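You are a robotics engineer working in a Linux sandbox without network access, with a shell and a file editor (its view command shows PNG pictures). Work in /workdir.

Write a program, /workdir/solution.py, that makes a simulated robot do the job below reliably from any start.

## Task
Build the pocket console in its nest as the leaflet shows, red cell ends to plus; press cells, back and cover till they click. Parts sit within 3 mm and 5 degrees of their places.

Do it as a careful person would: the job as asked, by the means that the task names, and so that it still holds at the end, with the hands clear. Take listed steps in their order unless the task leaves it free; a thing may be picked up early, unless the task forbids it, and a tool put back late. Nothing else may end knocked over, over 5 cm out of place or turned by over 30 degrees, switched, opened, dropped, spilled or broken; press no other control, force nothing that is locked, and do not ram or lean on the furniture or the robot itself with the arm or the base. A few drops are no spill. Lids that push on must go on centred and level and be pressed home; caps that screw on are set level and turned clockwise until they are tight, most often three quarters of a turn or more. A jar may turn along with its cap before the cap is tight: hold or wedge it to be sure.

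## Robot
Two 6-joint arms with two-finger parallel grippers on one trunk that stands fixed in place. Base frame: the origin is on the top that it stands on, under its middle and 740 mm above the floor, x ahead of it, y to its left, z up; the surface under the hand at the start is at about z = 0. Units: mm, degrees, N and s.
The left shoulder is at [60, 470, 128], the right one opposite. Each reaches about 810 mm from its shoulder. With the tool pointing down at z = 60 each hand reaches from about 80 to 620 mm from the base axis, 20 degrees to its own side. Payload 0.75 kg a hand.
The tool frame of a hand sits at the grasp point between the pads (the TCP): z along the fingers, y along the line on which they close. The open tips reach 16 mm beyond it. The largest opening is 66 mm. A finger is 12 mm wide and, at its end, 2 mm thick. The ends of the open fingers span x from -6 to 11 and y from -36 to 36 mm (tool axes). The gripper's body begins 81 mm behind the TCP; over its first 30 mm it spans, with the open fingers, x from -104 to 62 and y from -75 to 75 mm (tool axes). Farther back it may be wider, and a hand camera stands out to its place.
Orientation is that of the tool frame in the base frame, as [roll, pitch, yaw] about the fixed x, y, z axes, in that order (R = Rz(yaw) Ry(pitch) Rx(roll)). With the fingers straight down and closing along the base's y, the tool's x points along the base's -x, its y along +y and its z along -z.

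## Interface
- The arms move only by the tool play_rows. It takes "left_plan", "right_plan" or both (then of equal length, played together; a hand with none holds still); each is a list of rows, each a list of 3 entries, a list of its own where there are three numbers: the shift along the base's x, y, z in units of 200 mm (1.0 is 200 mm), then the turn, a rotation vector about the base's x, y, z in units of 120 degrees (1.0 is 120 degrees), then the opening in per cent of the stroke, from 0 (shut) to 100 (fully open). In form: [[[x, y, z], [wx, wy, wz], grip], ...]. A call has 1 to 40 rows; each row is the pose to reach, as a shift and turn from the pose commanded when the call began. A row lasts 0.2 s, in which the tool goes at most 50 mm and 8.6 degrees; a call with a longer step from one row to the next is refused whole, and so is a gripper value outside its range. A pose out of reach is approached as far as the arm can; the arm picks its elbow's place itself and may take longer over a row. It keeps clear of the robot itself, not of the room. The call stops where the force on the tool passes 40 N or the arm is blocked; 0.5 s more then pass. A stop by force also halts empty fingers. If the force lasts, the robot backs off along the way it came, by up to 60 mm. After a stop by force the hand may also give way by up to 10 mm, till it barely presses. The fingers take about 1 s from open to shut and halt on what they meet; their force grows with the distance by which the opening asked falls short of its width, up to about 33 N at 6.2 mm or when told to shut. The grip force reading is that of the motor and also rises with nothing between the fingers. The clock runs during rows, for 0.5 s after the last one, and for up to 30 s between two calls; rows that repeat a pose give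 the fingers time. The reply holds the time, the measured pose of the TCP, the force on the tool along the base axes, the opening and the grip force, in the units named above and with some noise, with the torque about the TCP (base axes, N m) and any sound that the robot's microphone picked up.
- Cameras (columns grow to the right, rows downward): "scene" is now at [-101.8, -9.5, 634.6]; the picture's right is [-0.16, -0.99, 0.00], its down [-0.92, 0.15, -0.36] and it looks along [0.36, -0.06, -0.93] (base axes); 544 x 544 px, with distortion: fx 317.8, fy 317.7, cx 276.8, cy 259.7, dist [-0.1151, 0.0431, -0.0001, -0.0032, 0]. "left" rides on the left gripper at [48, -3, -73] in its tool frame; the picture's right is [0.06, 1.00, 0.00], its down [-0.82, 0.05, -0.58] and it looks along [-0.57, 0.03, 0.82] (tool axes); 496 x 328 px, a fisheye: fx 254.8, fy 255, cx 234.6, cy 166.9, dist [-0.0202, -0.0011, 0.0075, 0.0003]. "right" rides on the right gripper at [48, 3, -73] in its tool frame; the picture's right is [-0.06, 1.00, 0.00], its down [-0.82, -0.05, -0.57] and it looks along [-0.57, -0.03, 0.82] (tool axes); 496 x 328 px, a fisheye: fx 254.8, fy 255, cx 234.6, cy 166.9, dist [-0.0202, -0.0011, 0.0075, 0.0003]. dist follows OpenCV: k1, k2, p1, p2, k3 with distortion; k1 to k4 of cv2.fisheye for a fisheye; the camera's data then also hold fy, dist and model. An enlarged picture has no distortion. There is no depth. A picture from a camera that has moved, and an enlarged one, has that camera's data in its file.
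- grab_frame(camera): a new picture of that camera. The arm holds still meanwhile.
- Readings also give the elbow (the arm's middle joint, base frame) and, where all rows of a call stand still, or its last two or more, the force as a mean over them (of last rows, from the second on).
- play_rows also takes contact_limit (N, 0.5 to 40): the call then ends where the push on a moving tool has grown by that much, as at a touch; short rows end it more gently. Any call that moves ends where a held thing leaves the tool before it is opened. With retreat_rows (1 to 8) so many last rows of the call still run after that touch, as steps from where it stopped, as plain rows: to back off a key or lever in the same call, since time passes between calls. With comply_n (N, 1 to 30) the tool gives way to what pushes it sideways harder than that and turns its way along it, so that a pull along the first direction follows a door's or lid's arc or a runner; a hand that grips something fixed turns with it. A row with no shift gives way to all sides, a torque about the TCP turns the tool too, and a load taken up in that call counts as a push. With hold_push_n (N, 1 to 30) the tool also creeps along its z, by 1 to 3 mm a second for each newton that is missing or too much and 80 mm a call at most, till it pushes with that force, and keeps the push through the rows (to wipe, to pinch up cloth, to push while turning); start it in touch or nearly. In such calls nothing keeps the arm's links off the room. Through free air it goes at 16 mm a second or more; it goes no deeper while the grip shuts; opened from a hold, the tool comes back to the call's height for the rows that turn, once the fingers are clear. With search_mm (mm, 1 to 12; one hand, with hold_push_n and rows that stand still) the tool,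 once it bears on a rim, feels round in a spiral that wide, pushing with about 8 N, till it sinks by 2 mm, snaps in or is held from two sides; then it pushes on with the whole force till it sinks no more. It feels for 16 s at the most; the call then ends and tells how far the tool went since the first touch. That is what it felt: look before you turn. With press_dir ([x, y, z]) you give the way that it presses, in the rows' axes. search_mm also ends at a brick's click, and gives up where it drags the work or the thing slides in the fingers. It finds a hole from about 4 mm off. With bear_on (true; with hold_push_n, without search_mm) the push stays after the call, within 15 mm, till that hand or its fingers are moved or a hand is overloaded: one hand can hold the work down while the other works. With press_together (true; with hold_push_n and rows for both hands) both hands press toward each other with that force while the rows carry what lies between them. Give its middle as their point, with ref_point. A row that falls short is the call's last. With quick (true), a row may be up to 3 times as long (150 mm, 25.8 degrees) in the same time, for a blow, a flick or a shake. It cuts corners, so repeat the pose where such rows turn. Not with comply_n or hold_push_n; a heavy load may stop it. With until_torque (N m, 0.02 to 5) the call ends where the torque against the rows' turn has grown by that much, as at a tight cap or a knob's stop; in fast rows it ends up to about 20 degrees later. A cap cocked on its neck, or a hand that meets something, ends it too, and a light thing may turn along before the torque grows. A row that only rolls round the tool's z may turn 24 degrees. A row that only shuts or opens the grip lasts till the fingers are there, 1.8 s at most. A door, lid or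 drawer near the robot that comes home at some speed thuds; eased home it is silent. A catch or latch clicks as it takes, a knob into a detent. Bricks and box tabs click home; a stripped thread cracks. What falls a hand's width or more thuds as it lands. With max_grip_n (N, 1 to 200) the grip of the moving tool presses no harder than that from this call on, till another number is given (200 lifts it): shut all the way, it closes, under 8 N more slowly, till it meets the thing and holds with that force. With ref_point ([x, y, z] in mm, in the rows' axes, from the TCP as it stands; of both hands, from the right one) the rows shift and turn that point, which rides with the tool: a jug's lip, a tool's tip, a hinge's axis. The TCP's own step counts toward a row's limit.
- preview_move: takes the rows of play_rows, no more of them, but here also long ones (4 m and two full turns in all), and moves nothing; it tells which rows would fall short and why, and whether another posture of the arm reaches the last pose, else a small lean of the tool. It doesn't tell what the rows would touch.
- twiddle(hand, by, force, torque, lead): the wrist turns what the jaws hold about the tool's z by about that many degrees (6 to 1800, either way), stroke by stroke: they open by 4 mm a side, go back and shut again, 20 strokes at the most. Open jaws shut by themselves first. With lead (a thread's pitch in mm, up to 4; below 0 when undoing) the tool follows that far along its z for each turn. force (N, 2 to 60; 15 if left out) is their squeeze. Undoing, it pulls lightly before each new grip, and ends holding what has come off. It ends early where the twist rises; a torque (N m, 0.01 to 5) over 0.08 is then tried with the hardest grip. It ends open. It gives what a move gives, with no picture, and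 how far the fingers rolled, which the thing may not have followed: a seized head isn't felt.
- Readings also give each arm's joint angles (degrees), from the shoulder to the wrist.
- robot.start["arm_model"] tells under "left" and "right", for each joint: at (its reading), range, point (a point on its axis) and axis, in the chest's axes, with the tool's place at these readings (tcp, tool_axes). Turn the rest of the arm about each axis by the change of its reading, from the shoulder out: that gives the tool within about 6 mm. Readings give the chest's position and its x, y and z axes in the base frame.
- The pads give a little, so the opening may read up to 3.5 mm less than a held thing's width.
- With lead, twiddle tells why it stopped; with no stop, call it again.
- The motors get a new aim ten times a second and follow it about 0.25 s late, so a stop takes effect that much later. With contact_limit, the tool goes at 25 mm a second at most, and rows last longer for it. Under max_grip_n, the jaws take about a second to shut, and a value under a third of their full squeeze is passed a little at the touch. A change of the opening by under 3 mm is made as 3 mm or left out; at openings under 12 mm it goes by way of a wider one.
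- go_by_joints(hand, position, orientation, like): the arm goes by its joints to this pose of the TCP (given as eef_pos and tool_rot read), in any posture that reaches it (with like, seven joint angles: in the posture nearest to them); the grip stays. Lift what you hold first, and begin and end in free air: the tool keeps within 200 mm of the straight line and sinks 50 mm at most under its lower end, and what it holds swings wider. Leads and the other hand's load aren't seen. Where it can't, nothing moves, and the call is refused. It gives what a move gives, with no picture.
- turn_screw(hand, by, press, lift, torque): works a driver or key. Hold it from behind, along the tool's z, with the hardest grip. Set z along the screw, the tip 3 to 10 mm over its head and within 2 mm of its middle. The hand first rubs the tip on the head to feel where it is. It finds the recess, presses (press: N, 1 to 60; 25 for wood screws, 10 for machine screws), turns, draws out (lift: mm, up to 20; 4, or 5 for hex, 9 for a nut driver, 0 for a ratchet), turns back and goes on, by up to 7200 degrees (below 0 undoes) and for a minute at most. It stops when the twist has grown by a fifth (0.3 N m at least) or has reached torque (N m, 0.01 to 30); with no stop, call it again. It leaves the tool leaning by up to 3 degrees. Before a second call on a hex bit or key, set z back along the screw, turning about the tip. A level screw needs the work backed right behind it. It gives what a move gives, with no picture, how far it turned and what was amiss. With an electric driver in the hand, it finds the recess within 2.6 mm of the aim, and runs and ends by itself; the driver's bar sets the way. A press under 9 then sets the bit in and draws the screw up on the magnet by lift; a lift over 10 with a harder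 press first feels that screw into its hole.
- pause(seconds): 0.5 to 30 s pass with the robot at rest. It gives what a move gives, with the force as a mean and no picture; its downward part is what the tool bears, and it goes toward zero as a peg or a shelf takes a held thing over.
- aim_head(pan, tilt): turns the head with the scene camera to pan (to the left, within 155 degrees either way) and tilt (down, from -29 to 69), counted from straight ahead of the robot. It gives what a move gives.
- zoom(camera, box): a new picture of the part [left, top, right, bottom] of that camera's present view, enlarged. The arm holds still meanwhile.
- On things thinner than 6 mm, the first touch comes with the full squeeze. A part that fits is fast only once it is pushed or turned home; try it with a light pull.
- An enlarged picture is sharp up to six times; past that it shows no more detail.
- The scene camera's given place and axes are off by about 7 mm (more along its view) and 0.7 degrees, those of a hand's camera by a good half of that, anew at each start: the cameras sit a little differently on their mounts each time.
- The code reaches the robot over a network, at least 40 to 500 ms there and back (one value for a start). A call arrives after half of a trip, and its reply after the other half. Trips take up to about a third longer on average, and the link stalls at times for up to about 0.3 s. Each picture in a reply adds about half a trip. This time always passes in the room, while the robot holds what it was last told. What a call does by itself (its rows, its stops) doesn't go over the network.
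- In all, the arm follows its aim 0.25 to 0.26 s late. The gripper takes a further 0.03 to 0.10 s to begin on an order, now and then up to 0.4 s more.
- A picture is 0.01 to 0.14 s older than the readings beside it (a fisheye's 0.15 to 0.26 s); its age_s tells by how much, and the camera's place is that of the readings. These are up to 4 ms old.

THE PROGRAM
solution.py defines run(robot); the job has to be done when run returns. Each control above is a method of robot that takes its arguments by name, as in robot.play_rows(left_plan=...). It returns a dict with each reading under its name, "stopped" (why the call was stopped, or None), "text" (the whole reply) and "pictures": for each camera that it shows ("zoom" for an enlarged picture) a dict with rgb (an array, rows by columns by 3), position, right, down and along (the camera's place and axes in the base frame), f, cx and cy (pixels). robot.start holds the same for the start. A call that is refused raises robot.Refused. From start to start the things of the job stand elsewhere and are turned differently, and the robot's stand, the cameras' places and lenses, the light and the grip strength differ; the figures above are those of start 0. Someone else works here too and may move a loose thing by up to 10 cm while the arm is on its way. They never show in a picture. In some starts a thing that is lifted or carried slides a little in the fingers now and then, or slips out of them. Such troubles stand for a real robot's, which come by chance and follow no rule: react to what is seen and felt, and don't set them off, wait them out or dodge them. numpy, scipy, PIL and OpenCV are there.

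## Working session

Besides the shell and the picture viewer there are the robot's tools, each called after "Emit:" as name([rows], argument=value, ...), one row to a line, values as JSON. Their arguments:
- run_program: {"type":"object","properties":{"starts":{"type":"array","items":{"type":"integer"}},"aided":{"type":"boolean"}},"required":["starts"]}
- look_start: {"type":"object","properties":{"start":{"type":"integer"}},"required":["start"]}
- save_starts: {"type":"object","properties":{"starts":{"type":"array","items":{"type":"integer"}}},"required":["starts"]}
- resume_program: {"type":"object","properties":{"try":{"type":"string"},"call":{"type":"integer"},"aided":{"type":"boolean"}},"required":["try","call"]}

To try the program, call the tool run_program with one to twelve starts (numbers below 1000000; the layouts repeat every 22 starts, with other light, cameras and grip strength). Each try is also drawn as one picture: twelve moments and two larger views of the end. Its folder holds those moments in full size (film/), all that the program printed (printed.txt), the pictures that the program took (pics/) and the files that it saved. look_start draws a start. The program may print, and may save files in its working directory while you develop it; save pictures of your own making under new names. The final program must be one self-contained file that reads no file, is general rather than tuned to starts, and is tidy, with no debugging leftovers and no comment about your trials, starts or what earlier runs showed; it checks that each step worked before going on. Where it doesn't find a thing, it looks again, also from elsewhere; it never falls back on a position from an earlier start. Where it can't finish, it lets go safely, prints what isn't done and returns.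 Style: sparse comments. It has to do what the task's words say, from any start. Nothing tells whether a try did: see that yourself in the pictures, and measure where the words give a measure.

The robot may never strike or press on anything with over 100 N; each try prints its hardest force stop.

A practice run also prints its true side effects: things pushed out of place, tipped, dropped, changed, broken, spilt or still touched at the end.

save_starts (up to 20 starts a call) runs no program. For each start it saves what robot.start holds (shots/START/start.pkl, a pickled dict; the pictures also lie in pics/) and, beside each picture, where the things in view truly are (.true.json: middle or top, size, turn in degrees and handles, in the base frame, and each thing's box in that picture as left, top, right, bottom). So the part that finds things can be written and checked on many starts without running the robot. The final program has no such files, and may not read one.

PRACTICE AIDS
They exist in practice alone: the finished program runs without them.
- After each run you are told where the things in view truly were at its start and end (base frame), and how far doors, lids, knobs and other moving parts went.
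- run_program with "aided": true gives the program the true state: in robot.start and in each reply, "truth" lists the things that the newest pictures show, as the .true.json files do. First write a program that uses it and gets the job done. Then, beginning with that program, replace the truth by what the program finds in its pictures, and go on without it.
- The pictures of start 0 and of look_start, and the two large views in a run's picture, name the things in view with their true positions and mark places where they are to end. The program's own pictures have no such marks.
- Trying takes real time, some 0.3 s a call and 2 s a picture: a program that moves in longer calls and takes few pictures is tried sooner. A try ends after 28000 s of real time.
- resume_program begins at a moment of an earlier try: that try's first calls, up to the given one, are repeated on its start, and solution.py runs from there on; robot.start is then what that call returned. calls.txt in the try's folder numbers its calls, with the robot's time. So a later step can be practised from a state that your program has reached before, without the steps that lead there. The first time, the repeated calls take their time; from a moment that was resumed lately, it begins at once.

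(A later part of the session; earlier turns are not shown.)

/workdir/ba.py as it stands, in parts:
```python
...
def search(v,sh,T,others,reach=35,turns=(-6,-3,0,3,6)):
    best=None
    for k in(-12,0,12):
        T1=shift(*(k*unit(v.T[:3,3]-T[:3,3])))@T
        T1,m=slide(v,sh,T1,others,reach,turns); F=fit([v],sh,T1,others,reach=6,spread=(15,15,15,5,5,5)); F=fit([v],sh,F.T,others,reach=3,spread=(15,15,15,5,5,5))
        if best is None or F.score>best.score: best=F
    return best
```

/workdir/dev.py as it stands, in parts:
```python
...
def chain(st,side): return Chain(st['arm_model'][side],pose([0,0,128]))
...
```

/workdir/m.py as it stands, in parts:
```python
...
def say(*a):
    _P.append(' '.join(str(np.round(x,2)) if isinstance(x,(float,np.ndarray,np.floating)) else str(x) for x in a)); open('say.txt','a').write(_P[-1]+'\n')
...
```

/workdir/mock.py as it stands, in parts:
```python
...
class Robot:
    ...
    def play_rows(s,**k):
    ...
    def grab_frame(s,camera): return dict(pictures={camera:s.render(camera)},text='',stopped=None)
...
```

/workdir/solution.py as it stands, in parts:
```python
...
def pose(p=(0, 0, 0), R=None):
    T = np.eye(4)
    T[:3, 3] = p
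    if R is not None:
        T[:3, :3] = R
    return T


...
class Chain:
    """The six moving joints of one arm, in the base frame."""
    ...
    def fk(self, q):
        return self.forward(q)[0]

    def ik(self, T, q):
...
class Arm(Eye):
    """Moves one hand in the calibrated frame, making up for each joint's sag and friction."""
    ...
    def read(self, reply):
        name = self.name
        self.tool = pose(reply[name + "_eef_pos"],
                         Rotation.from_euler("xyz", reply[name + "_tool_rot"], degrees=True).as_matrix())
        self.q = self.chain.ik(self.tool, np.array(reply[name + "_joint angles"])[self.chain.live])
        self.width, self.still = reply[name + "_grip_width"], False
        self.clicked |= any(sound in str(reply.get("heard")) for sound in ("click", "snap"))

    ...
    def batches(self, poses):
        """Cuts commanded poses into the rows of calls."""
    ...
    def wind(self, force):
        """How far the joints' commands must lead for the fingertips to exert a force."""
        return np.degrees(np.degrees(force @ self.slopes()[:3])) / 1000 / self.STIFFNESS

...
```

```bash
cd /workdir && cat src/d_shape.py | sed -n 130,316p; cat dev2.py
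```

```text
        self.view = view
        eye = view.T[:3, 3]
        a, b, n1, n2 = shape.edges.transpose(1, 0, 2)
        toward = apply(inv(T), eye) - (a + b) / 2
        f1, f2 = np.sum(n1 * toward, 1) > 0, np.sum(n2 * toward, 1) > 0
        sharp = np.sum(n1 * n2, 1) < 0.85
        usable = np.where(sharp, f1 | f2 | shape.hollow, (f1 != f2) & ~shape.hollow)
        reach = np.linalg.norm(np.cross(b - a, unit(toward)), axis=1) / np.linalg.norm(toward, axis=1)
        ends = np.cumsum(reach * view.f[0] * usable)
        at = np.arange(1.0, ends[-1], max(2.5, ends[-1] / 12000))
        edge = np.searchsorted(ends, at)
        part = (ends[edge] - at) / (ends - np.r_[0, ends[:-1]])[edge]
        points = a[edge] + (b - a)[edge] * part[:, None]
        local = apply(inv(view.T) @ T, points)
        keep = np.flatnonzero(view.inside(view.pixel(local), 4) & (local[:, 2] > 15))
        self.spacing = max(2.5, ends[-1] / 12000) * max(1.0, len(keep) / 2 / count)
        if len(keep) > 2 * count:
            keep = keep[np.linspace(0, len(keep) - 1, 2 * count).astype(int)]
        self.edge, self.part, self.points = edge[keep], part[keep], points[keep]
        self.tangents = unit(b - a)[self.edge]
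        self.step = self.hue = np.zeros((len(keep), 3))
        self.weight = self.loose = np.ones(len(keep))
        if not len(keep):
            return
        px, normal = self.place(T)
        world = apply(T, self.points)
        rays = np.vstack([unit(world - eye), view.rays(px + 1.2 * normal), view.rays(px - 1.2 * normal)])
        distance, colour, owner = cast([(shape, T), *others], eye, rays)
        distance, colour, owner = distance.reshape(3, -1), colour.reshape(3, -1, 3), owner.reshape(3, -1)
        own = np.linalg.norm(world - eye, axis=1)
        step = colour[1] - colour[2]
        size = np.linalg.norm(step, axis=1)
        drop = np.abs(np.minimum(distance[1], 1e4) - np.minimum(distance[2], 1e4)) > 1.5 + 6 * own / view.f[0]
        touches = (np.abs(distance[1:] - own) < 0.6 + 5 * own / view.f[0]) & (owner[1:] == 0)
        covered = ((distance[1:] < own - 1.0) & (owner[1:] > 0)).any(0)
        plain = size < 12
        self.step = np.nan_to_num(unit(step)) * ~plain[:, None]
        shade = colour[1:].mean(2, keepdims=True)
        hue = np.subtract(*colour[1:] / shade)
        tinted = np.linalg.norm(hue, axis=1) > 0.08
        mean = unit(np.add(*colour[1:] / shade))
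        self.hue = np.nan_to_num(unit(hue - mean * np.sum(hue * mean, 1, keepdims=True))) * tinted[:, None]
        shaded = ~tinted & (np.abs(np.log(shade[0] / shade[1])[:, 0]) < 0.55)
        self.loose = np.where(self.step.any(1), 0.4 * shaded, 0.7)
        self.weight = np.where(plain, 0.4, np.where(shaded, 0.55, np.clip(np.nan_to_num(size, nan=70) / 70, 0.6, 1.0)))
        self.select((distance[0] > own - 0.35) & touches.any(0) & ~covered & (~plain | drop))

    def select(self, keep):
        for name in ("edge", "part", "points", "tangents", "step", "hue", "loose", "weight"):
            setattr(self, name, getattr(self, name)[keep])

    def place(self, T):
        M = inv(self.view.T) @ T
        px = self.view.pixel(apply(M, self.points))
        along = unit(self.view.pixel(apply(M, self.points + 0.1 * self.tangents)) - px)
        return px, np.c_[-along[:, 1], along[:, 0]]

    def response(self, px, normal, offsets, blur=0.0):
        """The strength of the expected edge at offsets (points, n, 2) from each point."""
        at = (px[:, None] + offsets).astype(np.float32)
        gx, gy = (cv2.remap(g, at, None, cv2.INTER_LINEAR) for g in self.view.gradients(blur))
        g = gx * normal[:, None, :1] + gy * normal[:, None, 1:]
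        size = np.linalg.norm(g, axis=2)
        aligned = size / (np.sqrt(np.sum(gx ** 2 + gy ** 2, 2)) + 0.3)
        signed = np.maximum(np.einsum("pnc,pc->pn", g, self.step), 0) ** 2 / (size + 1e-6)
        tinted = 1.5 * np.einsum("pnc,pc->pn", g, self.hue)
        return np.max([signed, tinted, self.loose[:, None] * size], 0) * aligned ** 2

    def evidence(self, T, offsets, blur, fineness):
        """How much the picture speaks for the model when that is moved by each of the offsets."""
        r = self.response(*self.place(T), offsets[None], blur)
        return self.weight @ (r / (r + 5.0) - 0.3) * self.spacing / fineness

    def match(self, T, reach):
        """Finds the edge across each point, within reach pixels."""
        px, normal = self.place(T)
        s = np.arange(-np.ceil(reach) - 1, np.ceil(reach) + 1.5)
        r = self.response(px, normal, s[None, :, None] * normal[:, None])
        peak = (r[:, 1:-1] >= r[:, :-2]) & (r[:, 1:-1] > r[:, 2:])
        k = 1 + np.argmax(peak * np.sqrt(r[:, 1:-1]) * np.exp(-0.7 * (s[1:-1] / reach) ** 2), 1)
        i = np.arange(len(k))
        before, here, after = r[i, k - 1], r[i, k], r[i, k + 1]
        off = s[k] + np.clip(0.5 * (after - before) / np.maximum(2 * here - before - after, 1e-6), -0.5, 0.5)
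        self.normal, self.found = normal, px + off[:, None] * normal
        self.strength = np.clip((here - 0.8) / 2.0, 0, 1) * peak[i, k - 1]
        return off

    def misses(self, T):
        return np.sum((self.view.project(apply(T, self.points)) - self.found) * self.normal, 1)

    def slopes(self, T):
        px = self.view.project(apply(T, self.points) + 0.01 * np.eye(4, 3)[:, None])
        return np.sum((px[:3] - px[3]) * self.normal, 2).T / 0.01


def trace_in(view, shape, T, others, count):
    """A trace that is drawn more densely if little of the model shows."""
    trace = Trace(view, shape, T, others, count)
    return trace if len(trace.points) > count / 3 else Trace(view, shape, T, others, 4 * count)


def scale(view, point):
    """Pixels per millimetre at a point."""
    return view.f[0] / np.linalg.norm(point - view.T[:3, 3])


class Fit:
    """A pose with the share of the model's edges that agree, and the covariance about its centre."""

    def __init__(self, T, score=0.0, count=0, doubt=None, centre=None, evidence=-np.inf):
        self.T, self.score, self.count = T, score, count
        self.doubt, self.centre, self.evidence = doubt, centre, evidence


def fit(views, shape, T, others=(), reach=2.0, spread=(5, 5, 5, 5, 5, 5), prior=None, axes=np.eye(3),
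        centre=None, slack=0.03, count=400, rounds=12):
    """Moves a model onto the edges in the views.

    spread is how far (mm and degrees, along axes) it may be from prior, slack how far each view may be off.
    others are the bodies round it, or a function that gives them for a view.
    """
    prior = T if prior is None else prior
    middle = shape.middle if centre is None else np.asarray(centre, float)
    around = others if callable(others) else lambda view: others
    to_middle, frame = shift(*middle), block_diag(axes, axes)
    stiffness = [frame @ np.diag(1.0 / np.square(spread)) @ frame.T]
    for view in views:
        sight = apply(T, middle) - view.T[:3, 3]
        stiffness.append(np.linalg.inv(slack ** 2 * np.eye(3) + np.outer(sight, sight) * (0.06 / shape.size) ** 2))
    stiffness, offsets = block_diag(*stiffness), np.zeros((len(views), 3))
    traces, traced_at = {}, None
    for number in range(rounds):
        moved = np.inf if traced_at is None else np.abs(gap(traced_at, T) * np.repeat([1, shape.size / 57], 3)).max()
        if moved > 0.8 or (number == 6 and moved > 0.2):
            traces = {k: trace_in(v, shape, shift(*offsets[k]) @ T, around(v), count) for k, v in enumerate(views)}
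            traces, traced_at = {k: t for k, t in traces.items() if len(t.points) > 5}, T
        if not traces:
            return Fit(T)
        rows = []
        for k, trace in traces.items():
            seen = shift(*offsets[k]) @ T
            span = max(reach * scale(trace.view, apply(T, trace.points.mean(0))), 2.5)
            trace.match(seen, span)
            J = np.zeros((len(trace.points), len(stiffness)))
            J[:, 6 + 3 * k:9 + 3 * k] = J[:, :3] = trace.slopes(seen)
            J[:, 3:6] = np.radians(np.cross((trace.points - middle) @ T[:3, :3].T, J[:, :3]))
            weight = trace.weight * trace.strength * min(1.0, 150 / len(J)) / max(1.0, span / 5) ** 2
            rows.append((J, trace.misses(seen), weight, np.full(len(J), span)))
        J, miss, weight, span = (np.concatenate(column) for column in zip(*rows))
        off, d = np.r_[gap(prior @ to_middle, T @ to_middle), offsets.ravel()], np.zeros(len(stiffness))
        for soft in (1.0, 0.5, 0.3, 0.3):
            w = weight / (1 + ((miss + J @ d) / (soft * span)) ** 2) ** 2
            H = stiffness + J.T @ (J * w[:, None])
            d = -np.linalg.solve(H, stiffness @ off + J.T @ (w * miss))
        T, offsets = nudge(T @ to_middle, d[:6]) @ inv(to_middle), offsets + d[6:].reshape(-1, 3)
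        if span.max() <= 2.5 and np.abs(d).max() < 0.03:
            break
        reach *= 0.6
    agree = total = evidence = 0.0
    for k, trace in traces.items():
        fineness = scale(trace.view, apply(T, middle))
        near = max(1.2, 0.18 * fineness)
        close = np.abs(trace.match(shift(*offsets[k]) @ T, near + 1.3)) < near
        agree += trace.weight @ (trace.strength * close)
        total += trace.weight.sum()
        evidence += trace.weight @ (trace.strength * close - 0.45) * trace.spacing / fineness
    return Fit(T, agree / total, total, np.linalg.inv(H)[:6, :6], apply(T, middle), evidence)


def slide(view, shape, T, others=(), reach=15.0, turns=(0,), count=200, steps=14):
    """Tries a model at shifts across the view, and turned about the upright; gives the best pose and its evidence."""
    trace, best = Trace(view, shape, T, others, count), (T, -np.inf)
    if len(trace.points) < 6:
        return T, 0.0
    middle = apply(T, trace.points.mean(0))
    fineness = scale(view, middle)
    grid = np.linspace(-1, 1, 2 * int(np.clip(reach * fineness / 2, 2, steps)) + 1) * reach * fineness
    offsets = np.array(list(product(grid, grid)))
    for angle in turns:
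        turned = shift(*middle) @ turn(z=angle) @ shift(*-middle) @ T
        evidence = trace.evidence(turned, offsets, round(grid[1] - grid[0]) * 0.45, fineness)
        k = np.argmax(evidence)
        if evidence[k] > best[1]:
            at = view.project(middle)
            eye, swing = view.T[:3, 3], between(*view.rays([at, at + offsets[k]]))
            best = shift(*(eye + swing @ (middle - eye) - middle)) @ turned, evidence[k]
    return best
import pickle,json,glob,sys,os,time
src=''.join(open(f).read() for f in sorted(glob.glob('/workdir/src/*.py')))
open('/workdir/_all.py','w').write(src)
_d=open('/workdir/dev.py').read()
exec(compile(src,'/workdir/_all.py','exec'))
exec(_d[_d.index('def start(s)'):])
_l=open('/workdir/exp/lib0.py').read(); exec(_l[_l.index('def pack('):_l.index('def jump(')])
np.set_printoptions(precision=2,suppress=True,linewidth=200)
def truth(s):
    th={}
    for f in sorted(glob.glob(f'/workdir/shots/{s}/pics/*.true.json')):
        for t in json.load(open(f))['things']: th.setdefault((t['name'],tuple(round(c) for c in t.get('centre',[0]))),t)
    return list(th.values())
class Fx: pass
NAMES={'orange key':'round orange keycap','teal key':'round teal keycap','cross key':'cross keycap','speaker':'small speaker'}
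PARTS={p.name:p for p in parts_list(Fx(),Fx(),Fx())}
SHAPES={'face':face_shape(),'key tray':key_tray_shape(),'board tray':board_tray_shape(),**{n:p.shape for n,p in PARTS.items()}}
NEST=nest_shape()
def runlog(d):
    d=d if os.path.isdir(d) else '/workdir/runs/'+d
    return pickle.load(open(d+'/log.pkl','rb'))
def getview(L,n):
    d=L['views'][n]; v=View.__new__(View); v.__dict__.update(d); v.slopes={}; v.rgb=cv2.imdecode(d['jpg'],1)[...,::-1].copy()
    v.own=[] if d['eye']=='scene' else [(jaws(round(2*d['width'])/2),d['hand'])]
    return v
def world(v,*without):
    W=getattr(v,'world',{}); return [TABLE,FEET]+([(NEST,W['face'])] if 'face' in W else [])+[(SHAPES[n],T) for n,T in W.items() if n not in without]+v.own
def show(run,ns,names=None,size=300,cols=5,gain=1.3,fits=True,count=250):
    L=runlog(run) if isinstance(run,str) else run; ims=[]
    for n in ns:
        v=getview(L,n); F=[l for l in L['log'] if l['kind']=='fit' and n in l['views'] and l['name'] in SHAPES]
        k=size/v.size[0]; t=str(n)
        if F and fits:
            f=max(F,key=lambda l:l['score']); im=overlay(v,[(SHAPES[f['name']],f['T'])],world(v,f['name']),k=k,count=count,gain=gain); t+=f" {f['name'][:12]} {f['score']:.2f}"
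        else: im=overlay(v,[],k=k,gain=gain)
        ims.append(label(im,t))
    return ims
def out(ims,cols=5):
    if os.path.exists('v/a.png'): os.remove('v/a.png')
    savepng('v/a.png',grid_im(ims,cols))
def trace(run,t0,t1,ref=None):
    L=runlog(run) if isinstance(run,str) else run; R=[l for l in L['log'] if l['kind']=='read' and t0<=l['t']<=t1]
    T0=R[0]['T']; C0=R[0]['cmd']; ref=T0[:3,3] if ref is None else np.array(ref)
    for l in R: print('%.0f'%l['t'],'at',l['T'][:3,3]-ref,'cmd',(l['cmd']@TIP)[:3,3]-(C0@TIP)[:3,3]+T0[:3,3]-ref,'rot',gap(T0,l['T'])[3:].round(1),'f',np.round(l['f']).astype(int),l['w'],l['ff'])
def crop(v,c,r,size=300,gain=1.4):
    c=np.array(c,float); k=size/(2*r); M=np.array([[k,0,size/2-k*c[0]],[0,k,size/2-k*c[1]]]); im=cv2.warpAffine(v.rgb,M,(size,size),flags=cv2.INTER_CUBIC)
    return np.clip(255*(im/255.)**(1/gain),0,255).astype(np.uint8)
def trace2(run,t0,t1,ref,s=0,arm='right'):
    L=runlog(run) if isinstance(run,str) else run; ch=chain(start(s),arm); R=[l for l in L['log'] if l['kind']=='read' and l['arm']==arm and t0<=l['t']<=t1]; T0=R[0]['T']
    K=np.array([130.,130,227,78,100,20])
    for l in R:
        q=l['q']; T,J=ch.forward(q); J[:3]+=np.radians(np.cross(J[3:].T,T[:3,:3]@TIP[:3,3]).T); r=np.linalg.norm((T[:3,3]-ch.point[1])[:2])
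        lag=ch.ik(l['cmd'],q)-q-[0,-.5-.0015*r,-.3,0,.02,0]
        print('%.0f'%l['t'],l['T'][:3,3]-ref,'lag',lag[:5],'rot',gap(T0,l['T'])[3:].round(1),'f',np.round(l['f']).astype(int),l['w'],l['ff'])
def scat(x,y,c,title='',size=350):
    im=np.full((size,size,3),255,np.uint8); x=np.asarray(x,float); y=np.asarray(y,float)
    X=25+(x-x.min())/np.ptp(x)*(size-35); Y=size-25-(y-y.min())/np.ptp(y)*(size-45)
    for a,b,k in zip(X,Y,c): cv2.circle(im,(int(a),int(b)),2,tuple(int(v) for v in k),-1)
    cv2.putText(im,f'{title} x {x.min():.0f}..{x.max():.0f} y {y.min():.0f}..{y.max():.0f}',(3,12),0,.42,(0,0,0)); return im
```

```bash
cd /workdir && cat exp/peek4.py; echo ------; cat exp/peek5.py; echo -----; for r in 037_start176 038_start176 039_start176; do echo == $r; cut -c1-220 runs/$r/printed.txt | head -40; done
```

```text
def run(robot):
    y0 = -30
    def show(tag, r, cam='left'):
        t = robot.grab_frame(camera=cam).get('truth') or []
        print(tag, r['left_eef_pos'], r['left_ft_force'], r.get('heard'), r['stopped'] and r['stopped'][:30], [(e['centre'], e['yaw'], e['tilt'], e['foot_top_z']) for e in t if e['name'] in ('console back',)], [e['centre'] for e in t if e['name'] in ('console face',)])
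    for dy in (-45, 0):
        r = robot.go_by_joints(hand='left', position=[170, y0 + dy, 110], orientation=[180, 0, 180])
        r = robot.play_rows(left_plan=[[[0, 0, -0.15], [0, 0, 0], 35]] * 3)
        for f in (4, 12, 20, 30):
            r = robot.play_rows(left_plan=[[[0, 0, 0], [0, 0, 0], 35]] * 14, hold_push_n=f, bear_on=True); show(f, r)
        for k in range(3):
            r = robot.play_rows(left_plan=[[[0, 0, 0.04], [0, 0, 0], 35]] * 3); show('up', r)
        r = robot.play_rows(left_plan=[[[0, 0, 0.2], [0, 0, 0], 35]] * 2); show('off', r)
------


def run(robot):
    y0 = -30
    for hand, s in (('right', -1), ('left', 1)):
        for yaw, slant, pt in ((-90 * s, 82, (170, y0 + 72 * s, 33)), (-50 * s, 78, (145, y0 + 66 * s, 33)), (-125 * s, 70, (195, y0 + 66 * s, 33))):
            T = vantage(np.array(pt, float), 170, yaw, slant) @ inv(TIP)
            try:
                r = robot.go_by_joints(hand=hand, position=(T[:3, 3] + [0, 0, 15]).tolist(), orientation=Rotation.from_matrix(T[:3, :3]).as_euler('xyz', True).tolist())
            except robot.Refused as e:
                print('refused'); continue
            robot.pause(seconds=0.6)
            v = View(robot.grab_frame(camera=hand)['pictures'][hand]); u = v.project(np.array(pt, float))
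            u = np.clip(u, 62, v.size - 62)
            robot.zoom(camera=hand, box=[float(e) for e in (u[0] - 60, u[1] - 60, u[0] + 60, u[1] + 60)])
        try: robot.go_by_joints(hand=hand, position=[220, s * 300, 180], orientation=[180, 0, 180])
        except robot.Refused as e: print('refused park')
-----
== 037_start176
screen module [170.0, -29.0, 26.0] -90.0 0 [22.0, 29.0]
small speaker [154.0, 18.0, 26.0] 74.0 0 [22.0, 30.0]
cross keycap [167.0, -79.0, 23.0] 0.0 0 [17.0, 28.0]
round orange keycap [171.0, 28.0, 23.0] 107.0 0 [17.0, 28.0]
round teal keycap [179.0, 13.0, 23.0] -37.0 0 [17.0, 28.0]
shoulder keycap [198.0, 23.0, 27.0] -90.0 0 [22.0, 32.0]
shoulder keycap [197.0, -81.0, 27.0] -90.0 0 [22.0, 32.0]
round contact pad [167.0, -79.0, 29.0] -91.0 0 [26.0, 32.0]
oval contact pad [175.0, 20.0, 29.0] -61.0 0 [26.0, 32.0]
console main board [170.0, -30.0, 38.0] -90.0 0 [33.0, 44.0]
small cell [183.0, -30.0, 40.0] -90.0 0 [35.0, 46.0]
small cell [157.0, -30.0, 40.0] -90.0 0 [35.0, 46.0]
console back [170.0, -30.0, 42.0] -90.0 0 [33.0, 50.0]
battery cover [170.0, -30.0, 51.0] -90.0 0 [48.0, 55.0]
console face [170.0, -29.0, 29.0] -90.0 0 [20.0, 37.0]
assembly nest [170.0, -30.0, 13.0] -90.0 0 [0.0, 25.0]
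over 78.8 4.5 None [([170.0, -30.0, 42.0], 0, [33.0, 50.0])]
4 65.5 4.1 None [([170.0, -30.0, 42.0], 0, [33.0, 50.0])]
12 65.5 17.0 None [([170.0, -30.0, 42.0], 0, [33.0, 50.0])]
18 65.9 23.2 None [([170.0, -31.0, 42.0], 0, [33.0, 50.0])]
25 66.0 30.0 None [([170.0, -31.0, 42.0], 0, [33.0, 50.0])]
up 66.0 22.5 None [([170.0, -31.0, 42.0], 0, [33.0, 50.0])]
up 66.0 14.3 None [([170.0, -31.0, 42.0], 0, [33.0, 50.0])]
up 66.0 8.4 None [([170.0, -31.0, 42.0], 0, [33.0, 50.0])]
up 65.9 4.6 None [([170.0, -31.0, 42.0], 0, [33.0, 50.0])]
up 65.6 -0.2 None [([170.0, -30.0, 42.0], 0, [33.0, 50.0])]
up 65.9 -1.9 None [([170.0, -30.0, 42.0], 0, [33.0, 50.0])]
off 89.7 -9.0 None [([170.0, -30.0, 42.0], 0, [33.0, 50.0])]
== 038_start176
4 [170.4, -72.1, 65.6] [0.9, -0.8, 8.7] None None [([170.0, -30.0, 42.0], -90.0, 0, [33.0, 50.0])] [[170.0, -30.0, 29.0]]
12 [170.4, -72.2, 65.6] [2.2, -11.6, 17.2] None None [([170.0, -30.0, 42.0], -90.0, 0, [33.0, 50.0])] [[170.0, -30.0, 29.0]]
20 [170.7, -73.0, 66.2] [2.0, -8.6, 26.3] None None [([170.0, -31.0, 42.0], -90.0, 0, [33.0, 50.0])] [[170.0, -30.0, 29.0]]
30 [170.7, -73.2, 66.4] [0.6, -3.8, 36.2] None None [([170.0, -31.0, 42.0], -90.0, 0, [33.0, 50.0])] [[170.0, -30.0, 29.0]]
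up [170.7, -73.0, 66.4] [-4.3, 21.9, 20.6] None None [([170.0, -31.0, 42.0], -90.0, 0, [33.0, 50.0])] [[170.0, -30.0, 29.0]]
up [170.8, -72.6, 66.3] [-4.5, 22.7, 13.3] None None [([170.0, -31.0, 42.0], -90.0, 0, [33.0, 50.0])] [[170.0, -30.0, 29.0]]
up [170.9, -72.6, 66.2] [-3.5, 21.9, 5.6] None None [([170.0, -31.0, 42.0], -90.0, 0, [33.0, 50.0])] [[170.0, -30.0, 29.0]]
off [170.0, -69.3, 86.9] [-5.9, 24.1, -6.5] None None [([170.0, -30.0, 42.0], -90.0, 0, [33.0, 50.0])] [[170.0, -30.0, 29.0]]
4 [168.4, -29.6, 70.2] [2.3, -14.3, 10.6] None None [([170.0, -31.0, 42.0], -90.0, 0, [33.0, 50.0])] [[170.0, -30.0, 29.0]]
12 [168.3, -30.1, 70.1] [0.2, -6.2, 15.1] None None [([170.0, -31.0, 42.0], -90.0, 0, [33.0, 50.0])] [[170.0, -30.0, 29.0]]
20 [168.5, -30.4, 70.6] [0.0, -2.9, 25.2] None None [([170.0, -31.0, 42.0], -90.0, 0, [33.0, 50.0])] [[170.0, -30.0, 29.0]]
30 [168.5, -30.8, 70.7] [-0.8, 0.4, 36.4] None None [([170.0, -31.0, 42.0], -90.0, 0, [33.0, 50.0])] [[170.0, -30.0, 29.0]]
up [168.5, -30.5, 70.7] [-4.7, 14.8, 21.6] None None [([170.0, -31.0, 42.0], -90.0, 0, [33.0, 50.0])] [[170.0, -30.0, 29.0]]
up [168.6, -30.0, 70.6] [-3.8, 19.2, 10.2] None None [([170.0, -31.0, 42.0], -90.0, 0, [33.0, 50.0])] [[170.0, -30.0, 29.0]]
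up [168.7, -30.0, 70.5] [-4.2, 18.1, 3.5] None None [([171.0, -31.0, 42.0], -90.0, 0, [33.0, 50.0])] [[170.0, -30.0, 29.0]]
off [168.4, -29.0, 94.4] [-2.5, 11.0, -6.4] None None [([171.0, -31.0, 42.0], -90.0, 0, [33.0, 50.0])] [[170.0, -30.0, 29.0]]
== 039_start176
```

```bash
cd /workdir && awk 'NR>=1440{printf "%s:%s:%s ", $1, $2, substr($4,1,4)}' runs/033_start176/calls.txt | fold -w 220
```

```text
1440:1851.3:play 1441:1852.5:play 1442:1853.0:grab 1443:1853.7:zoom 1444:1854.4:prev 1445:1857.5:play 1446:1858.7:play 1447:1859.2:grab 1448:1860.0:zoom 1449:1861.1:prev 1450:1865.5:play 1451:1866.9:play 1452:1868.3:play
 1453:1869.7:play 1454:1871.1:play 1455:1872.5:play 1456:1874.0:play 1457:1875.3:play 1458:1876.7:play 1459:1878.2:play 1460:1879.5:play 1461:1880.9:play 1462:1882.3:play 1463:1883.7:play 1464:1885.2:play 1465:1886.8:pla
y 1466:1888.6:play 1467:1890.6:play 1468:1891.1:prev 1469:1895.3:play 1470:1896.5:play 1471:1896.9:grab 1472:1897.7:zoom 1473:1898.4:prev 1474:1901.6:play 1475:1902.8:play 1476:1903.2:grab 1477:1904.0:zoom 1478:1905.3:pr
ev 1479:1905.8:prev 1480:1909.4:play 1481:1910.5:play 1482:1911.0:grab 1483:1911.7:grab 1484:1913.7:play 1485:1915.2:play 1486:1916.6:play 1487:1918.0:play 1488:1919.4:play 1489:1920.8:play 1490:1922.2:play 1491:1923.7:p
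lay 1492:1925.1:play 1493:1927.0:play 1494:1928.2:play 1495:1928.7:grab 1496:1930.3:play 1497:1931.7:play 1498:1933.1:play 1499:1935.1:play 1500:1936.2:play 1501:1936.7:grab 1502:1937.6:prev 1503:1943.8:play 1504:1944.9:
play 1505:1945.4:grab 1506:1946.2:prev 1507:1950.2:play 1508:1951.4:play 1509:1951.8:grab 1510:1952.7:grab 1511:1953.5:prev 1512:1956.6:play 1513:1958.0:play 1514:1959.4:play 1515:1960.9:play 1516:1962.1:play 1517:1963.3
:play 1518:1964.5:play 1519:1964.9:grab 1520:1965.6:grab 1521:1967.2:play 1522:1968.7:play 1523:1970.1:play 1524:1971.5:play 1525:1972.8:play 1526:1974.2:play 1527:1975.6:play 1528:1977.0:play 1529:1978.5:play 1530:1979.
8:play 1531:1981.2:play 1532:1982.6:play 1533:1985.2:play 1534:1986.6:play 1535:1988.0:play 1536:1989.4:play 1537:1990.8:play 1538:1992.2:play 1539:1993.7:play 1540:1995.1:play 1541:1996.9:play 1542:1997.4:prev 1543:1999
.9:play 1544:2001.1:play 1545:2001.6:grab 1546:2002.4:zoom 1547:2003.1:prev 1548:2006.5:play 1549:2007.7:play 1550:2008.2:grab 1551:2009.0:zoom 1552:2010.1:prev 1553:2012.7:play 1554:2014.1:play 1555:2015.4:play 1556:201
6.8:play 1557:2018.2:play 1558:2019.5:play 1559:2021.0:play 1560:2022.4:play 1561:2023.8:play 1562:2025.2:play 1563:2026.5:play 1564:2028.0:play 1565:2029.5:play 1566:2031.1:play 1567:2032.7:play 1568:2034.7:play 1569:20
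35.2:prev 1570:2037.7:play 1571:2038.9:play 1572:2039.3:grab 1573:2040.1:zoom 1574:2040.8:prev 1575:2044.4:play 1576:2045.6:play 1577:2046.0:grab 1578:2046.9:zoom 1579:2047.9:prev 1580:2048.5:prev 1581:2052.2:play 1582:2
053.4:play 1583:2053.9:grab 1584:2054.6:zoom 1585:2056.6:play 1586:2058.0:play 1587:2059.3:play 1588:2060.7:play 1589:2062.1:play 1590:2063.5:play 1591:2064.9:play 1592:2066.3:play 1593:2067.8:play 1594:2069.1:play 1595:
2070.6:play 1596:2072.4:play 1597:2073.6:play 1598:2074.0:zoom 1599:2075.7:play 1600:2077.1:play 1601:2078.4:play 1602:2080.4:play 1603:2081.6:play 1604:2082.1:zoom 1605:2082.9:prev 1606:2089.3:play 1607:2090.4:play 1608
:2090.9:grab 1609:2091.8:zoom 1610:2092.6:prev 1611:2094.3:play 1612:2095.7:play 1613:2097.1:play 1614:2098.5:play 1615:2099.9:play 1616:2101.3:play 1617:2102.5:play 1618:2103.7:play 1619:2104.2:grab 1620:2105.0:zoom 162
1:2106.7:play 1622:2108.0:play 1623:2109.5:play 1624:2110.9:play 1625:2112.3:play 1626:2113.8:play 1627:2115.2:play 1628:2116.6:play 1629:2118.0:play 1630:2119.4:play 1631:2120.8:play 1632:2123.4:play 1633:2124.8:play 16
34:2126.2:play 1635:2127.5:play 1636:2128.9:play 1637:2130.7:play 1638:2131.1:prev 1639:2133.5:play 1640:2134.7:play 1641:2135.2:grab 1642:2135.9:zoom 1643:2136.7:prev 1644:2139.9:play 1645:2141.1:play 1646:2141.5:grab 1
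647:2142.3:zoom 1648:2143.3:prev 1649:2145.9:play 1650:2147.3:play 1651:2148.7:play 1652:2150.0:play 1653:2151.4:play 1654:2152.8:play 1655:2154.2:play 1656:2155.6:play 1657:2157.1:play 1658:2158.5:play 1659:2159.9:play 
1660:2161.2:play 1661:2162.6:play 1662:2164.2:play 1663:2165.8:play 1664:2167.3:play 1665:2168.9:play 1666:2170.5:play 1667:2172.4:play 1668:2172.9:prev 1669:2175.3:play 1670:2176.4:play 1671:2177.6:play 1672:2178.0:grab
 1673:2178.8:zoom 1674:2179.6:prev 1675:2182.8:play 1676:2183.9:play 1677:2184.3:grab 1678:2185.1:zoom 1679:2186.1:prev 1680:2190.0:play 
```

```bash
cd /workdir && cat > exp/peek6.py <<'EOF'


def run(robot):
    def show(tag, r):
        t = robot.grab_frame(camera='left').get('truth') or []
        print(tag, r['left_eef_pos'], r['left_ft_force'], r.get('heard'), r.get('stopped') and r['stopped'][:30], [(e['name'][8:12], e['centre'], e['yaw'], e['tilt']) for e in t if e['name'] in ('console back', 'console face')])
    show('start', robot.start)
    start = dict(robot.start)
    chest = pose(start["chest position"], Rotation.from_matrix(np.array(start["chest axes"]).T).as_matrix())
    arm = Arm.__new__(Arm); arm.robot, arm.name, arm.chain, arm.clicked = robot, 'left', Chain(start['arm_model']['left'], chest), False
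    arm.read(start); arm.command = arm.tool
    def push(sign):
        aim = arm.chain.ik(arm.command, arm.q); arm.opening = 49
        for plan, arm.command in arm.batches([arm.chain.fk(aim + arm.wind(f * np.array([0, 0, -sign]))) for f in (1., 2., 3.)]):
            r = robot.play_rows(**plan); arm.read(r)
        return r
    for k in range(3): show('push', push(1))
    for k in range(5): show('ease', push(-1))
    for k in range(12):
        r = push(1); show('push', r)
        if r['stopped']: break
    for k in range(3): show('up', robot.play_rows(left_plan=[[[0, 0, 0.06], [0, 0, 0], 49 / .66]] * 3))
EOF
cat src/*.py exp/peek6.py > solution.py; python -c "import solution"
```

```text
(no output)
```

Emit:
resume_program(try="033_start176", call=1564, aided=true)

```text
start 176: the program ran to its end; ended at 2074 s after 41 calls; force stops 1, the hardest at 43 N; side effects: none; picture: runs/040_start176/film.png
truly, at the start (base frame, mm): screen module middle [192.0, -219.0, 14.0], turned -90.0 degrees; small speaker middle [95.0, -337.0, 8.0], turned 138.0 degrees; cross keycap middle [139.0, -371.0, 8.0], turned -45.0 degrees; round orange keycap middle [59.0, -238.0, 10.0], turned 62.0 degrees; round teal keycap middle [86.0, -182.0, 10.0], turned -112.0 degrees; shoulder keycap middle [90.0, -231.0, 15.0], turned -90.0 degrees; shoulder keycap middle [90.0, -295.0, 15.0], turned -90.0 degrees; round contact pad middle [194.0, -325.0, 13.0], turned -90.0 degrees; oval contact pad middle [138.0, -323.0, 13.0], turned -90.0 degrees; console main board middle [145.0, 195.0, 20.0], turned -94.0 degrees; small cell middle [84.0, 153.0, 14.0], turned -94.0 degrees; small cell middle [52.0, 155.0, 14.0], turned -94.0 degrees; console back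 middle [219.0, 190.0, 12.0], turned -94.0 degrees; battery cover middle [75.0, 246.0, 15.0], turned -94.0 degrees; yellow cloth middle [289.0, 487.0, 16.0], its own corners [[265.0, 555.0, 1.0], [214.0, 472.0, 1.0], [344.0, 367.0, 1.0], [384.0, 545.0, 1.0]], 34% lying open; orange t-shirt middle [299.0, -530.0, 30.0], its own corners (two of the hem, then the upper outer ends) [[221.0, -509.0, 2.0], [288.0, -559.0, 5.0], [286.0, -615.0, 1.0], [243.0, -441.0, 1.0]], the middle of its top edge [396.0, -555.0, 9.0], 18% lying open
truly, at the end (base frame, mm): console main board middle [170.0, -30.0, 38.0], turned -90.0 degrees; small cell middle [183.0, -30.0, 40.0], turned -90.0 degrees; small cell middle [157.0, -30.0, 40.0], turned -90.0 degrees; console back middle [170.0, -30.0, 42.0], turned -90.0 degrees; battery cover middle [75.0, 246.0, 15.0], turned -94.0 degrees; console face middle [170.0, -30.0, 29.0], turned -90.0 degrees; assembly nest middle [170.0, -30.0, 13.0], turned -90.0 degrees; key tray middle [140.0, -265.0, 15.0], turned -90.0 degrees; board tray middle [143.0, 195.0, 15.0], turned -94.0 degrees; pocket console leaflet middle [428.0, 59.0, 133.0], turned -94.0 degrees; orange t-shirt middle [299.0, -530.0, 30.0], its own corners (two of the hem, then the upper outer ends) [[221.0, -509.0, 2.0], [288.0, -559.0, 5.0], [286.0, -615.0, 1.0], [243.0, -441.0, 1.0]], the middle of its top edge [396.0, -555.0, 9.0], 18% lying open
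, 65.7] [2.7, -16.5, 27.3] None None [('back', [170.0, -31.0, 42.0], -90.0, 0), ('face', [170.0, -30.0, 29.0], -90.0, 0)]
ease [173.8, -30.7, 65.7] [0.9, -4.1, 19.9] None None [('back', [170.0, -31.0, 42.0], -90.0, 0), ('face', [170.0, -30.0, 29.0], -90.0, 0)]
ease [173.7, -30.4, 65.7] [-2.4, 11.1, 7.3] None None [('back', [170.0, -30.0, 42.0], -90.0, 0), ('face', [170.0, -30.0, 29.0], -90.0, 0)]
ease [173.7, -30.4, 65.7] [2.6, -14.2, 13.1] None None [('back', [170.0, -30.0, 42.0], -90.0, 0), ('face', [170.0, -30.0, 29.0], -90.0, 0)]
ease [173.7, -30.5, 65.8] [0.2, 2.0, 1.2] None None [('back', [170.0, -30.0, 42.0], -90.0, 0), ('face', [170.0, -30.0, 29.0], -90.0, 0)]
ease [173.8, -30.4, 65.8] [1.5, -8.2, -0.2] None None [('back', [170.0, -30.0, 42.0], -90.0, 0), ('face', [170.0, -30.0, 29.0], -90.0, 0)]
push [173.9, -30.5, 65.8] [3.9, -19.1, 8.6] None None [('back', [170.0, -30.0, 42.0], -90.0, 0), ('face', [170.0, -30.0, 29.0], -90.0, 0)]
push [173.8, -30.4, 65.8] [1.6, -9.7, 9.2] None None [('back', [170.0, -30.0, 42.0], -90.0, 0), ('face', [170.0, -30.0, 29.0], -90.0, 0)]
push [173.8, -30.3, 65.7] [0.6, -3.1, 9.6] None None [('back', [170.0, -30.0, 42.0], -90.0, 0), ('face', [170.0, -30.0, 29.0], -90.0, 0)]
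push [173.9, -30.3, 65.8] [0.9, -3.3, 16.7] None None [('back', [170.0, -30.0, 42.0], -90.0, 0), ('face', [170.0, -30.0, 29.0], -90.0, 0)]
push [173.9, -30.3, 65.8] [2.3, -5.2, 21.6] None None [('back', [170.0, -30.0, 42.0], -90.0, 0), ('face', [170.0, -30.0, 29.0], -90.0, 0)]
push [173.9, -30.2, 65.8] [0.5, -4.9, 27.7] None None [('back', [170.0, -30.0, 42.0], -90.0, 0), ('face', [170.0, -30.0, 29.0], -90.0, 0)]
push [174.0, -30.2, 65.8] [0.6, -6.2, 33.9] None None [('back', [170.0, -30.0, 42.0], -90.0, 0), ('face', [170.0, -30.0, 29.0], -90.0, 0)]
push [174.0, -30.1, 65.8] [0.1, 0.1, 34.4] None None [('back', [170.0, -30.0, 42.0], -90.0, 0), ('face', [170.0, -30.0, 29.0], -90.0, 0)]
push [174.0, -30.3, 65.7] [1.2, -5.9, 1.2] None stopped in row 3 (left hand):  [('back', [170.0, -30.0, 42.0], -90.0, 0), ('face', [170.0, -30.0, 29.0], -90.0, 0)]
up [173.7, -28.2, 70.1] [-1.7, 10.3, -6.2] None None [('back', [170.0, -30.0, 42.0], -90.0, 0), ('face', [170.0, -30.0, 29.0], -90.0, 0)]
up [173.8, -27.9, 77.0] [0.3, 6.7, -7.3] None None [('back', [170.0, -30.0, 42.0], -90.0, 0), ('face', [170.0, -30.0, 29.0], -90.0, 0)]
up [173.4, -28.1, 87.1] [-0.5, 4.1, -8.7] None None [('back', [170.0, -30.0, 42.0], -90.0, 0), ('face', [170.0, -30.0, 29.0], -90.0, 0)]
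```

```bash
cd /workdir && cat src/*.py > solution.py; head -8 runs/040_start176/printed.txt | cut -c1-200; ls runs/033_start176/pics | grep -c png; ls runs/033_start176/pics | grep png | tail -48 | tr '\n' ' '
```

```text
start [173.8, -30.8, 65.7] [-2.9, 11.0, 2.1] None None [('back', [170.0, -31.0, 42.0], -90.0, 0), ('face', [170.0, -30.0, 29.0], -90.0, 0)]
push [173.8, -30.8, 65.7] [-2.3, 6.0, 9.9] None None [('back', [170.0, -31.0, 42.0], -90.0, 0), ('face', [170.0, -30.0, 29.0], -90.0, 0)]
push [173.8, -30.7, 65.7] [-0.9, -0.2, 15.8] None None [('back', [170.0, -31.0, 42.0], -90.0, 0), ('face', [170.0, -30.0, 29.0], -90.0, 0)]
push [173.8, -30.7, 65.7] [2.7, -16.5, 27.3] None None [('back', [170.0, -31.0, 42.0], -90.0, 0), ('face', [170.0, -30.0, 29.0], -90.0, 0)]
ease [173.8, -30.7, 65.7] [0.9, -4.1, 19.9] None None [('back', [170.0, -31.0, 42.0], -90.0, 0), ('face', [170.0, -30.0, 29.0], -90.0, 0)]
ease [173.7, -30.4, 65.7] [-2.4, 11.1, 7.3] None None [('back', [170.0, -30.0, 42.0], -90.0, 0), ('face', [170.0, -30.0, 29.0], -90.0, 0)]
ease [173.7, -30.4, 65.7] [2.6, -14.2, 13.1] None None [('back', [170.0, -30.0, 42.0], -90.0, 0), ('face', [170.0, -30.0, 29.0], -90.0, 0)]
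ease [173.7, -30.5, 65.8] [0.2, 2.0, 1.2] None None [('back', [170.0, -30.0, 42.0], -90.0, 0), ('face', [170.0, -30.0, 29.0], -90.0, 0)]
270
401_zoom.png 406_right.png 407_zoom.png 419_right.png 420_zoom.png 441_right.png 442_zoom.png 446_right.png 447_zoom.png 464_right.png 465_zoom.png 477_zoom.png 484_zoom.png 488_right.png 489_zoom.png 496_right.png 498_zoom.png 519_right.png 520_zoom.png 525_right.png 526_zoom.png 819_right.png 820_zoom.png 832_zoom.png 840_zoom.png 844_right.png 867_right.png 868_zoom.png 872_right.png 873_zoom.png 877_right.png 878_zoom.png 886_right.png 887_zoom.png 899_zoom.png 905_zoom.png 909_right.png 910_zoom.png 918_right.png 919_zoom.png 948_right.png 949_zoom.png 976_right.png 977_zoom.png 982_right.png 983_zoom.png 988_right.png 989_zoom.png 
```

```bash
cd /workdir && cat > snaps.py <<'EOF'
import glob,re,collections,sys
st=collections.defaultdict(list)
for f in sorted(glob.glob('runs/0[123]*/say.txt')):
    L=open(f).read().split('\n')
    for i,l in enumerate(L):
        if 'EXTRA' in l and 'heard' in l and ('snap' in l or 'click' in l or 'pop' in l):
            # next enclosing call
            ctx=None
            for m in L[i+1:]:
                g=re.search(r'#\d+\s+(seat|press|pick|let_go|set_down|recover) (left|right) (\w+( \w+)?)',m)
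                if g and g.group(1)!='let_go': ctx=g.group(1); break
            part=None
            for m in L[i+1:]:
                g=re.search(r'attempt (\w+( cell)?)',m)
                if g: part=g.group(1); break
            st[part,ctx].append(f.split('/')[1])
for k,v in sorted(st.items(),key=str): print(k,len(v),v if len(v)<14 else '')
EOF
python snaps.py; grep -h "EXTRA" runs/0[23]*/say.txt | grep -o "'heard': '[^']*'" | sort | uniq -c
```

```text
('back', 'pick') 6 ['021_start11', '022_start13', '024_start15', '024_start38', '027_start66', '032_start89']
('back', 'press') 52 
('cover', 'press') 53 
('cover', None) 3 ['022_start17', '025_start56', '027_start59']
('far cell', 'pick') 38 
('far cell', 'press') 28 
('far cell', None) 2 ['024_start41', '024_start41']
('near cell', 'pick') 34 
('near cell', 'press') 31 
(None, None) 1 ['019_start5']
    247 'heard': 'snap'
      4 'heard': 'thud'
      1 'heard': 'thud, thud'
```

```bash
cd /workdir && grep -h -B0 "SITS back\|SITS cover" runs/03[02]*/say.txt runs/029*/say.txt runs/031*/say.txt 2>/dev/null | awk '{$1="";$2="";$3="";print}' | sort | head -90; sed -n '/def back_shape/,/^def cover/p;/def face_shape/,/^def /p' src/e_models.py
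```

```text
  
  
  
  
  
  
  
  
  
  
  
  
  
  
  
  
  
  
  
  
  
  
  
  
  
  
  
  
  
  
  
  
  
  
  
  
  
  
  
  
  
  
  
  
  
  
   back [0.2 0.6] [ 0.2 -0.1 0.6 -0.1 0.2 -0.1] 0.98 C
   back [0.3 0.3] [ 0.2 0.2 -0.6 0.1 -0.2 0.5] 0.97 C
   back [0.3 0.3] [ 0.3 -0.1 0.3 0. -0.2 0.2] 0.97 C
   back [0.4 0.3] [ 0.4 0. 0.3 0.1 -0.1 0.1] 0.96 C
   back [0.4 1.2] [ 0.4 -0.2 1.2 -0. -0.1 -0.3] 0.97
   back [0.4 1.4] [ 0.4 0.1 1.4 0. -0.2 0. ] 0.94
   back [0.4 1.6] [ 0.3 0.1 1.6 0.1 -0.3 -0.2] 0.93
   back [0.5 1.1] [ 0.5 -0.1 1.1 0.2 -0.2 -0.1] 0.92 C
   back [0.6 0.5] [ 0.6 -0.1 0.5 -0. -0.2 0.1] 0.98 C
   back [0.6 1.2] [ 0.3 0.6 1.2 0.2 -0.1 0.3] 0.96
   back [0.6 1.4] [ 0.6 0.1 1.4 0.2 -0.2 0. ] 0.93
   back [0.7 0.1] [ 0.4 0.5 -0. -0. -0. 0.2] 0.98 C
   back [0.7 0.2] [ 0.5 0.5 0.1 -0.1 -0.4 0. ] 0.92 C
   back [0.7 0.7] [ 0.4 0.5 0.7 0.2 -0. 0.3] 0.96 C
   back [0.7 1.2] [ 0.5 -0.5 1.2 -0.2 0.2 0.1] 0.96
   back [0.7 1.7] [ 0.4 -0.5 1.7 -0. 0.1 -0.1] 0.96
   back [0.7 1.8] [ 0.7 0. 1.8 0. -0.1 0.1] 0.95
   back [0.8 0.2] [ 0.6 -0.5 -0. -0.4 0. -0. ] 0.96 C
   back [0.8 0.4] [ 0.5 -0.7 0.4 -0. 0.1 0.1] 0.96 C
   back [0.8 1.8] [ 0.6 0.5 1.8 0.3 -0.3 0.1] 0.89
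   back [0.9 1.6] [ 0.8 -0.5 1.6 0. -0. 0.1] 0.96
   back [1. 0.3] [ 0.8 -0.6 0.1 -0.1 0. 0.4] 0.98 C
   back [1.1 2. ] [ 0.6 -1. 2. -0.1 -0. -0.2] 0.94
   cover [0.3 0.8] [ 0.3 -0.1 0.8 0.1 -0.1 0.2] 0.95 C
   cover [0.3 0.8] [ 0.3 0.1 0.8 0.1 0. -0.2] 0.95 C
   cover [0.3 0.9] [ 0.3 0.1 0.9 0.2 0.1 -0.2] 0.95 C
   cover [0.3 1. ] [0.3 0.1 1. 0.1 0.2 0. ] 0.95 C
   cover [0.3 2.1] [ 0.3 0. 2.1 0.2 -0.3 0.2] 0.95
   cover [0.4 0.1] [ 0.3 0.2 -0.1 0.2 -0.3 0.2] 0.79 C
   cover [0.4 0.6] [ 0.4 0.1 0.6 0.1 -0.3 0.1] 0.9 C
   cover [0.4 0.7] [ 0.4 -0. 0.7 0.1 -0.1 0.2] 0.93 C
   cover [0.4 0.7] [ 0.4 -0. 0.7 0.2 -0. 0.3] 0.91 C
   cover [0.4 0.7] [ 0.4 0.2 0.7 -0. 0. 0.1] 0.89 C
   cover [0.4 1. ] [0.4 0. 1. 0.1 0. 0.2] 0.94 C
   cover [0.4 1.1] [ 0.4 0.2 1.1 0.1 -0.3 0.2] 0.91 C
   cover [0.4 2. ] [ 0.4 -0.2 2. 0.2 -0. 0.1] 0.96
   cover [0.4 2.1] [ 0.3 -0.3 2.1 0. -0. -0.1] 0.93
   cover [0.5 0.7] [ 0.5 0.1 0.7 0.1 -0.1 0. ] 0.9 C
   cover [0.5 1.9] [ 0.5 -0.2 1.9 0.2 -0.3 0. ] 0.96
   cover [0.5 1.9] [ 0.5 -0.2 1.9 0.3 -0.1 0.2] 0.95
   cover [0.5 2. ] [ 0.5 0.1 2. 0.1 0.2 -0.1] 0.96
   cover [0.5 2.1] [ 0.4 -0.1 2.1 0.3 -0.2 0.3] 0.96
   cover [0.5 2.1] [ 0.4 0.1 2.1 0.2 0.2 -0.1] 0.96
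   cover [0.5 2.2] [ 0.5 -0.1 2.2 0.3 0.1 -0.2] 0.96
def face_shape():
    cuts = [slab(0, 0, 33.2, 44.2, 19.9, FLOOR),
            disc(9, 42, 5.55, 19, FLOOR + 0.02), disc(1, 57, 5.55, 19, FLOOR + 0.02),
            slab(-3, -50, 21.9, 7.9, 19, FLOOR), slab(-3, -50, 7.9, 21.9, 19, FLOOR)]
    solids = [slab(0, 0, 58, 144, 20, FLOOR, PURPLE, holes=cuts),
              slab(0, 0, 33.2, 44.2, 19.1, 19.2, (160, 168, 162), traced=False),
              block(-29, -27.15, -72, 72, FLOOR, WALL, PURPLE), block(27.15, 29, -40.5, 40.5, FLOOR, WALL, PURPLE),
              disc(-16, 47, 10.2, FLOOR, 24.45, PURPLE, holes=[disc(-16, 47, 9.33, FLOOR, 24.45)])]
    solids += [disc(x, y, 7.37, FLOOR - 0.03, FLOOR + 0.04, paint, holes=[disc(x, y, 5.55, 20, 23, traced=False)])
               for x, y, paint in ((9, 42, (55, 165, 175)), (1, 57, ORANGE))]
    solids += [slab(-20.5 + 3 * i, 47, 1.2, 11.1, FLOOR - 0.03, FLOOR + 0.04, DARK) for i in range(4)]
    for x, y in ((19.5, 30), (-19.1, -32)):
        solids += [disc(x, y, 2.9, FLOOR, 32, PURPLE), disc(x, y, 1.5, 32, 35.2, PURPLE),
                   disc(x, y, 1.5, 35.2, 36.9, PURPLE, r1=0.45)]
    for b in SIGNS:
        solids += [block(-27.15, 29, b * 70.15, b * 72, FLOOR, WALL, PURPLE),
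                   block(27.15, 29, b * 63.5, b * 70.15, FLOOR, WALL, PURPLE),
                   block(21.8, 23, b * 42, b * 62, FLOOR, 25.5, PURPLE),
                   disc(17, b * 66, 2.15, FLOOR, 32, PURPLE), disc(-21, b * 65.7, 2.15, FLOOR, 32, PURPLE)]
        for a in SIGNS:
            solids += [block(a * 20.5, a * 21.7, b * 19.1, b * 25.5, FLOOR, 25.7, PURPLE),
                       block(a * 15, a * 20.5, b * 25.5, b * 26.7, FLOOR, 25.7, PURPLE),
                       block(a * 25.2, a * 26.9, b * 20, b * 28, FLOOR, 34.4, PURPLE),
                       block(a * 12, a * 20, b * 68.2, b * 69.9, FLOOR, 34.4, PURPLE)]
    return Shape(solids)


def nest_shape():
def back_shape():
    cuts = [slab(0, 0, 43, 52, 14.7, 16.6), slab(0, 0, 54.3, 140.3, -1, 14.8, traced=False)]
    return Shape([slab(0, 0, 57.8, 143.8, 0, 16.6, PURPLE, holes=cuts)])


def cover_shape():
```

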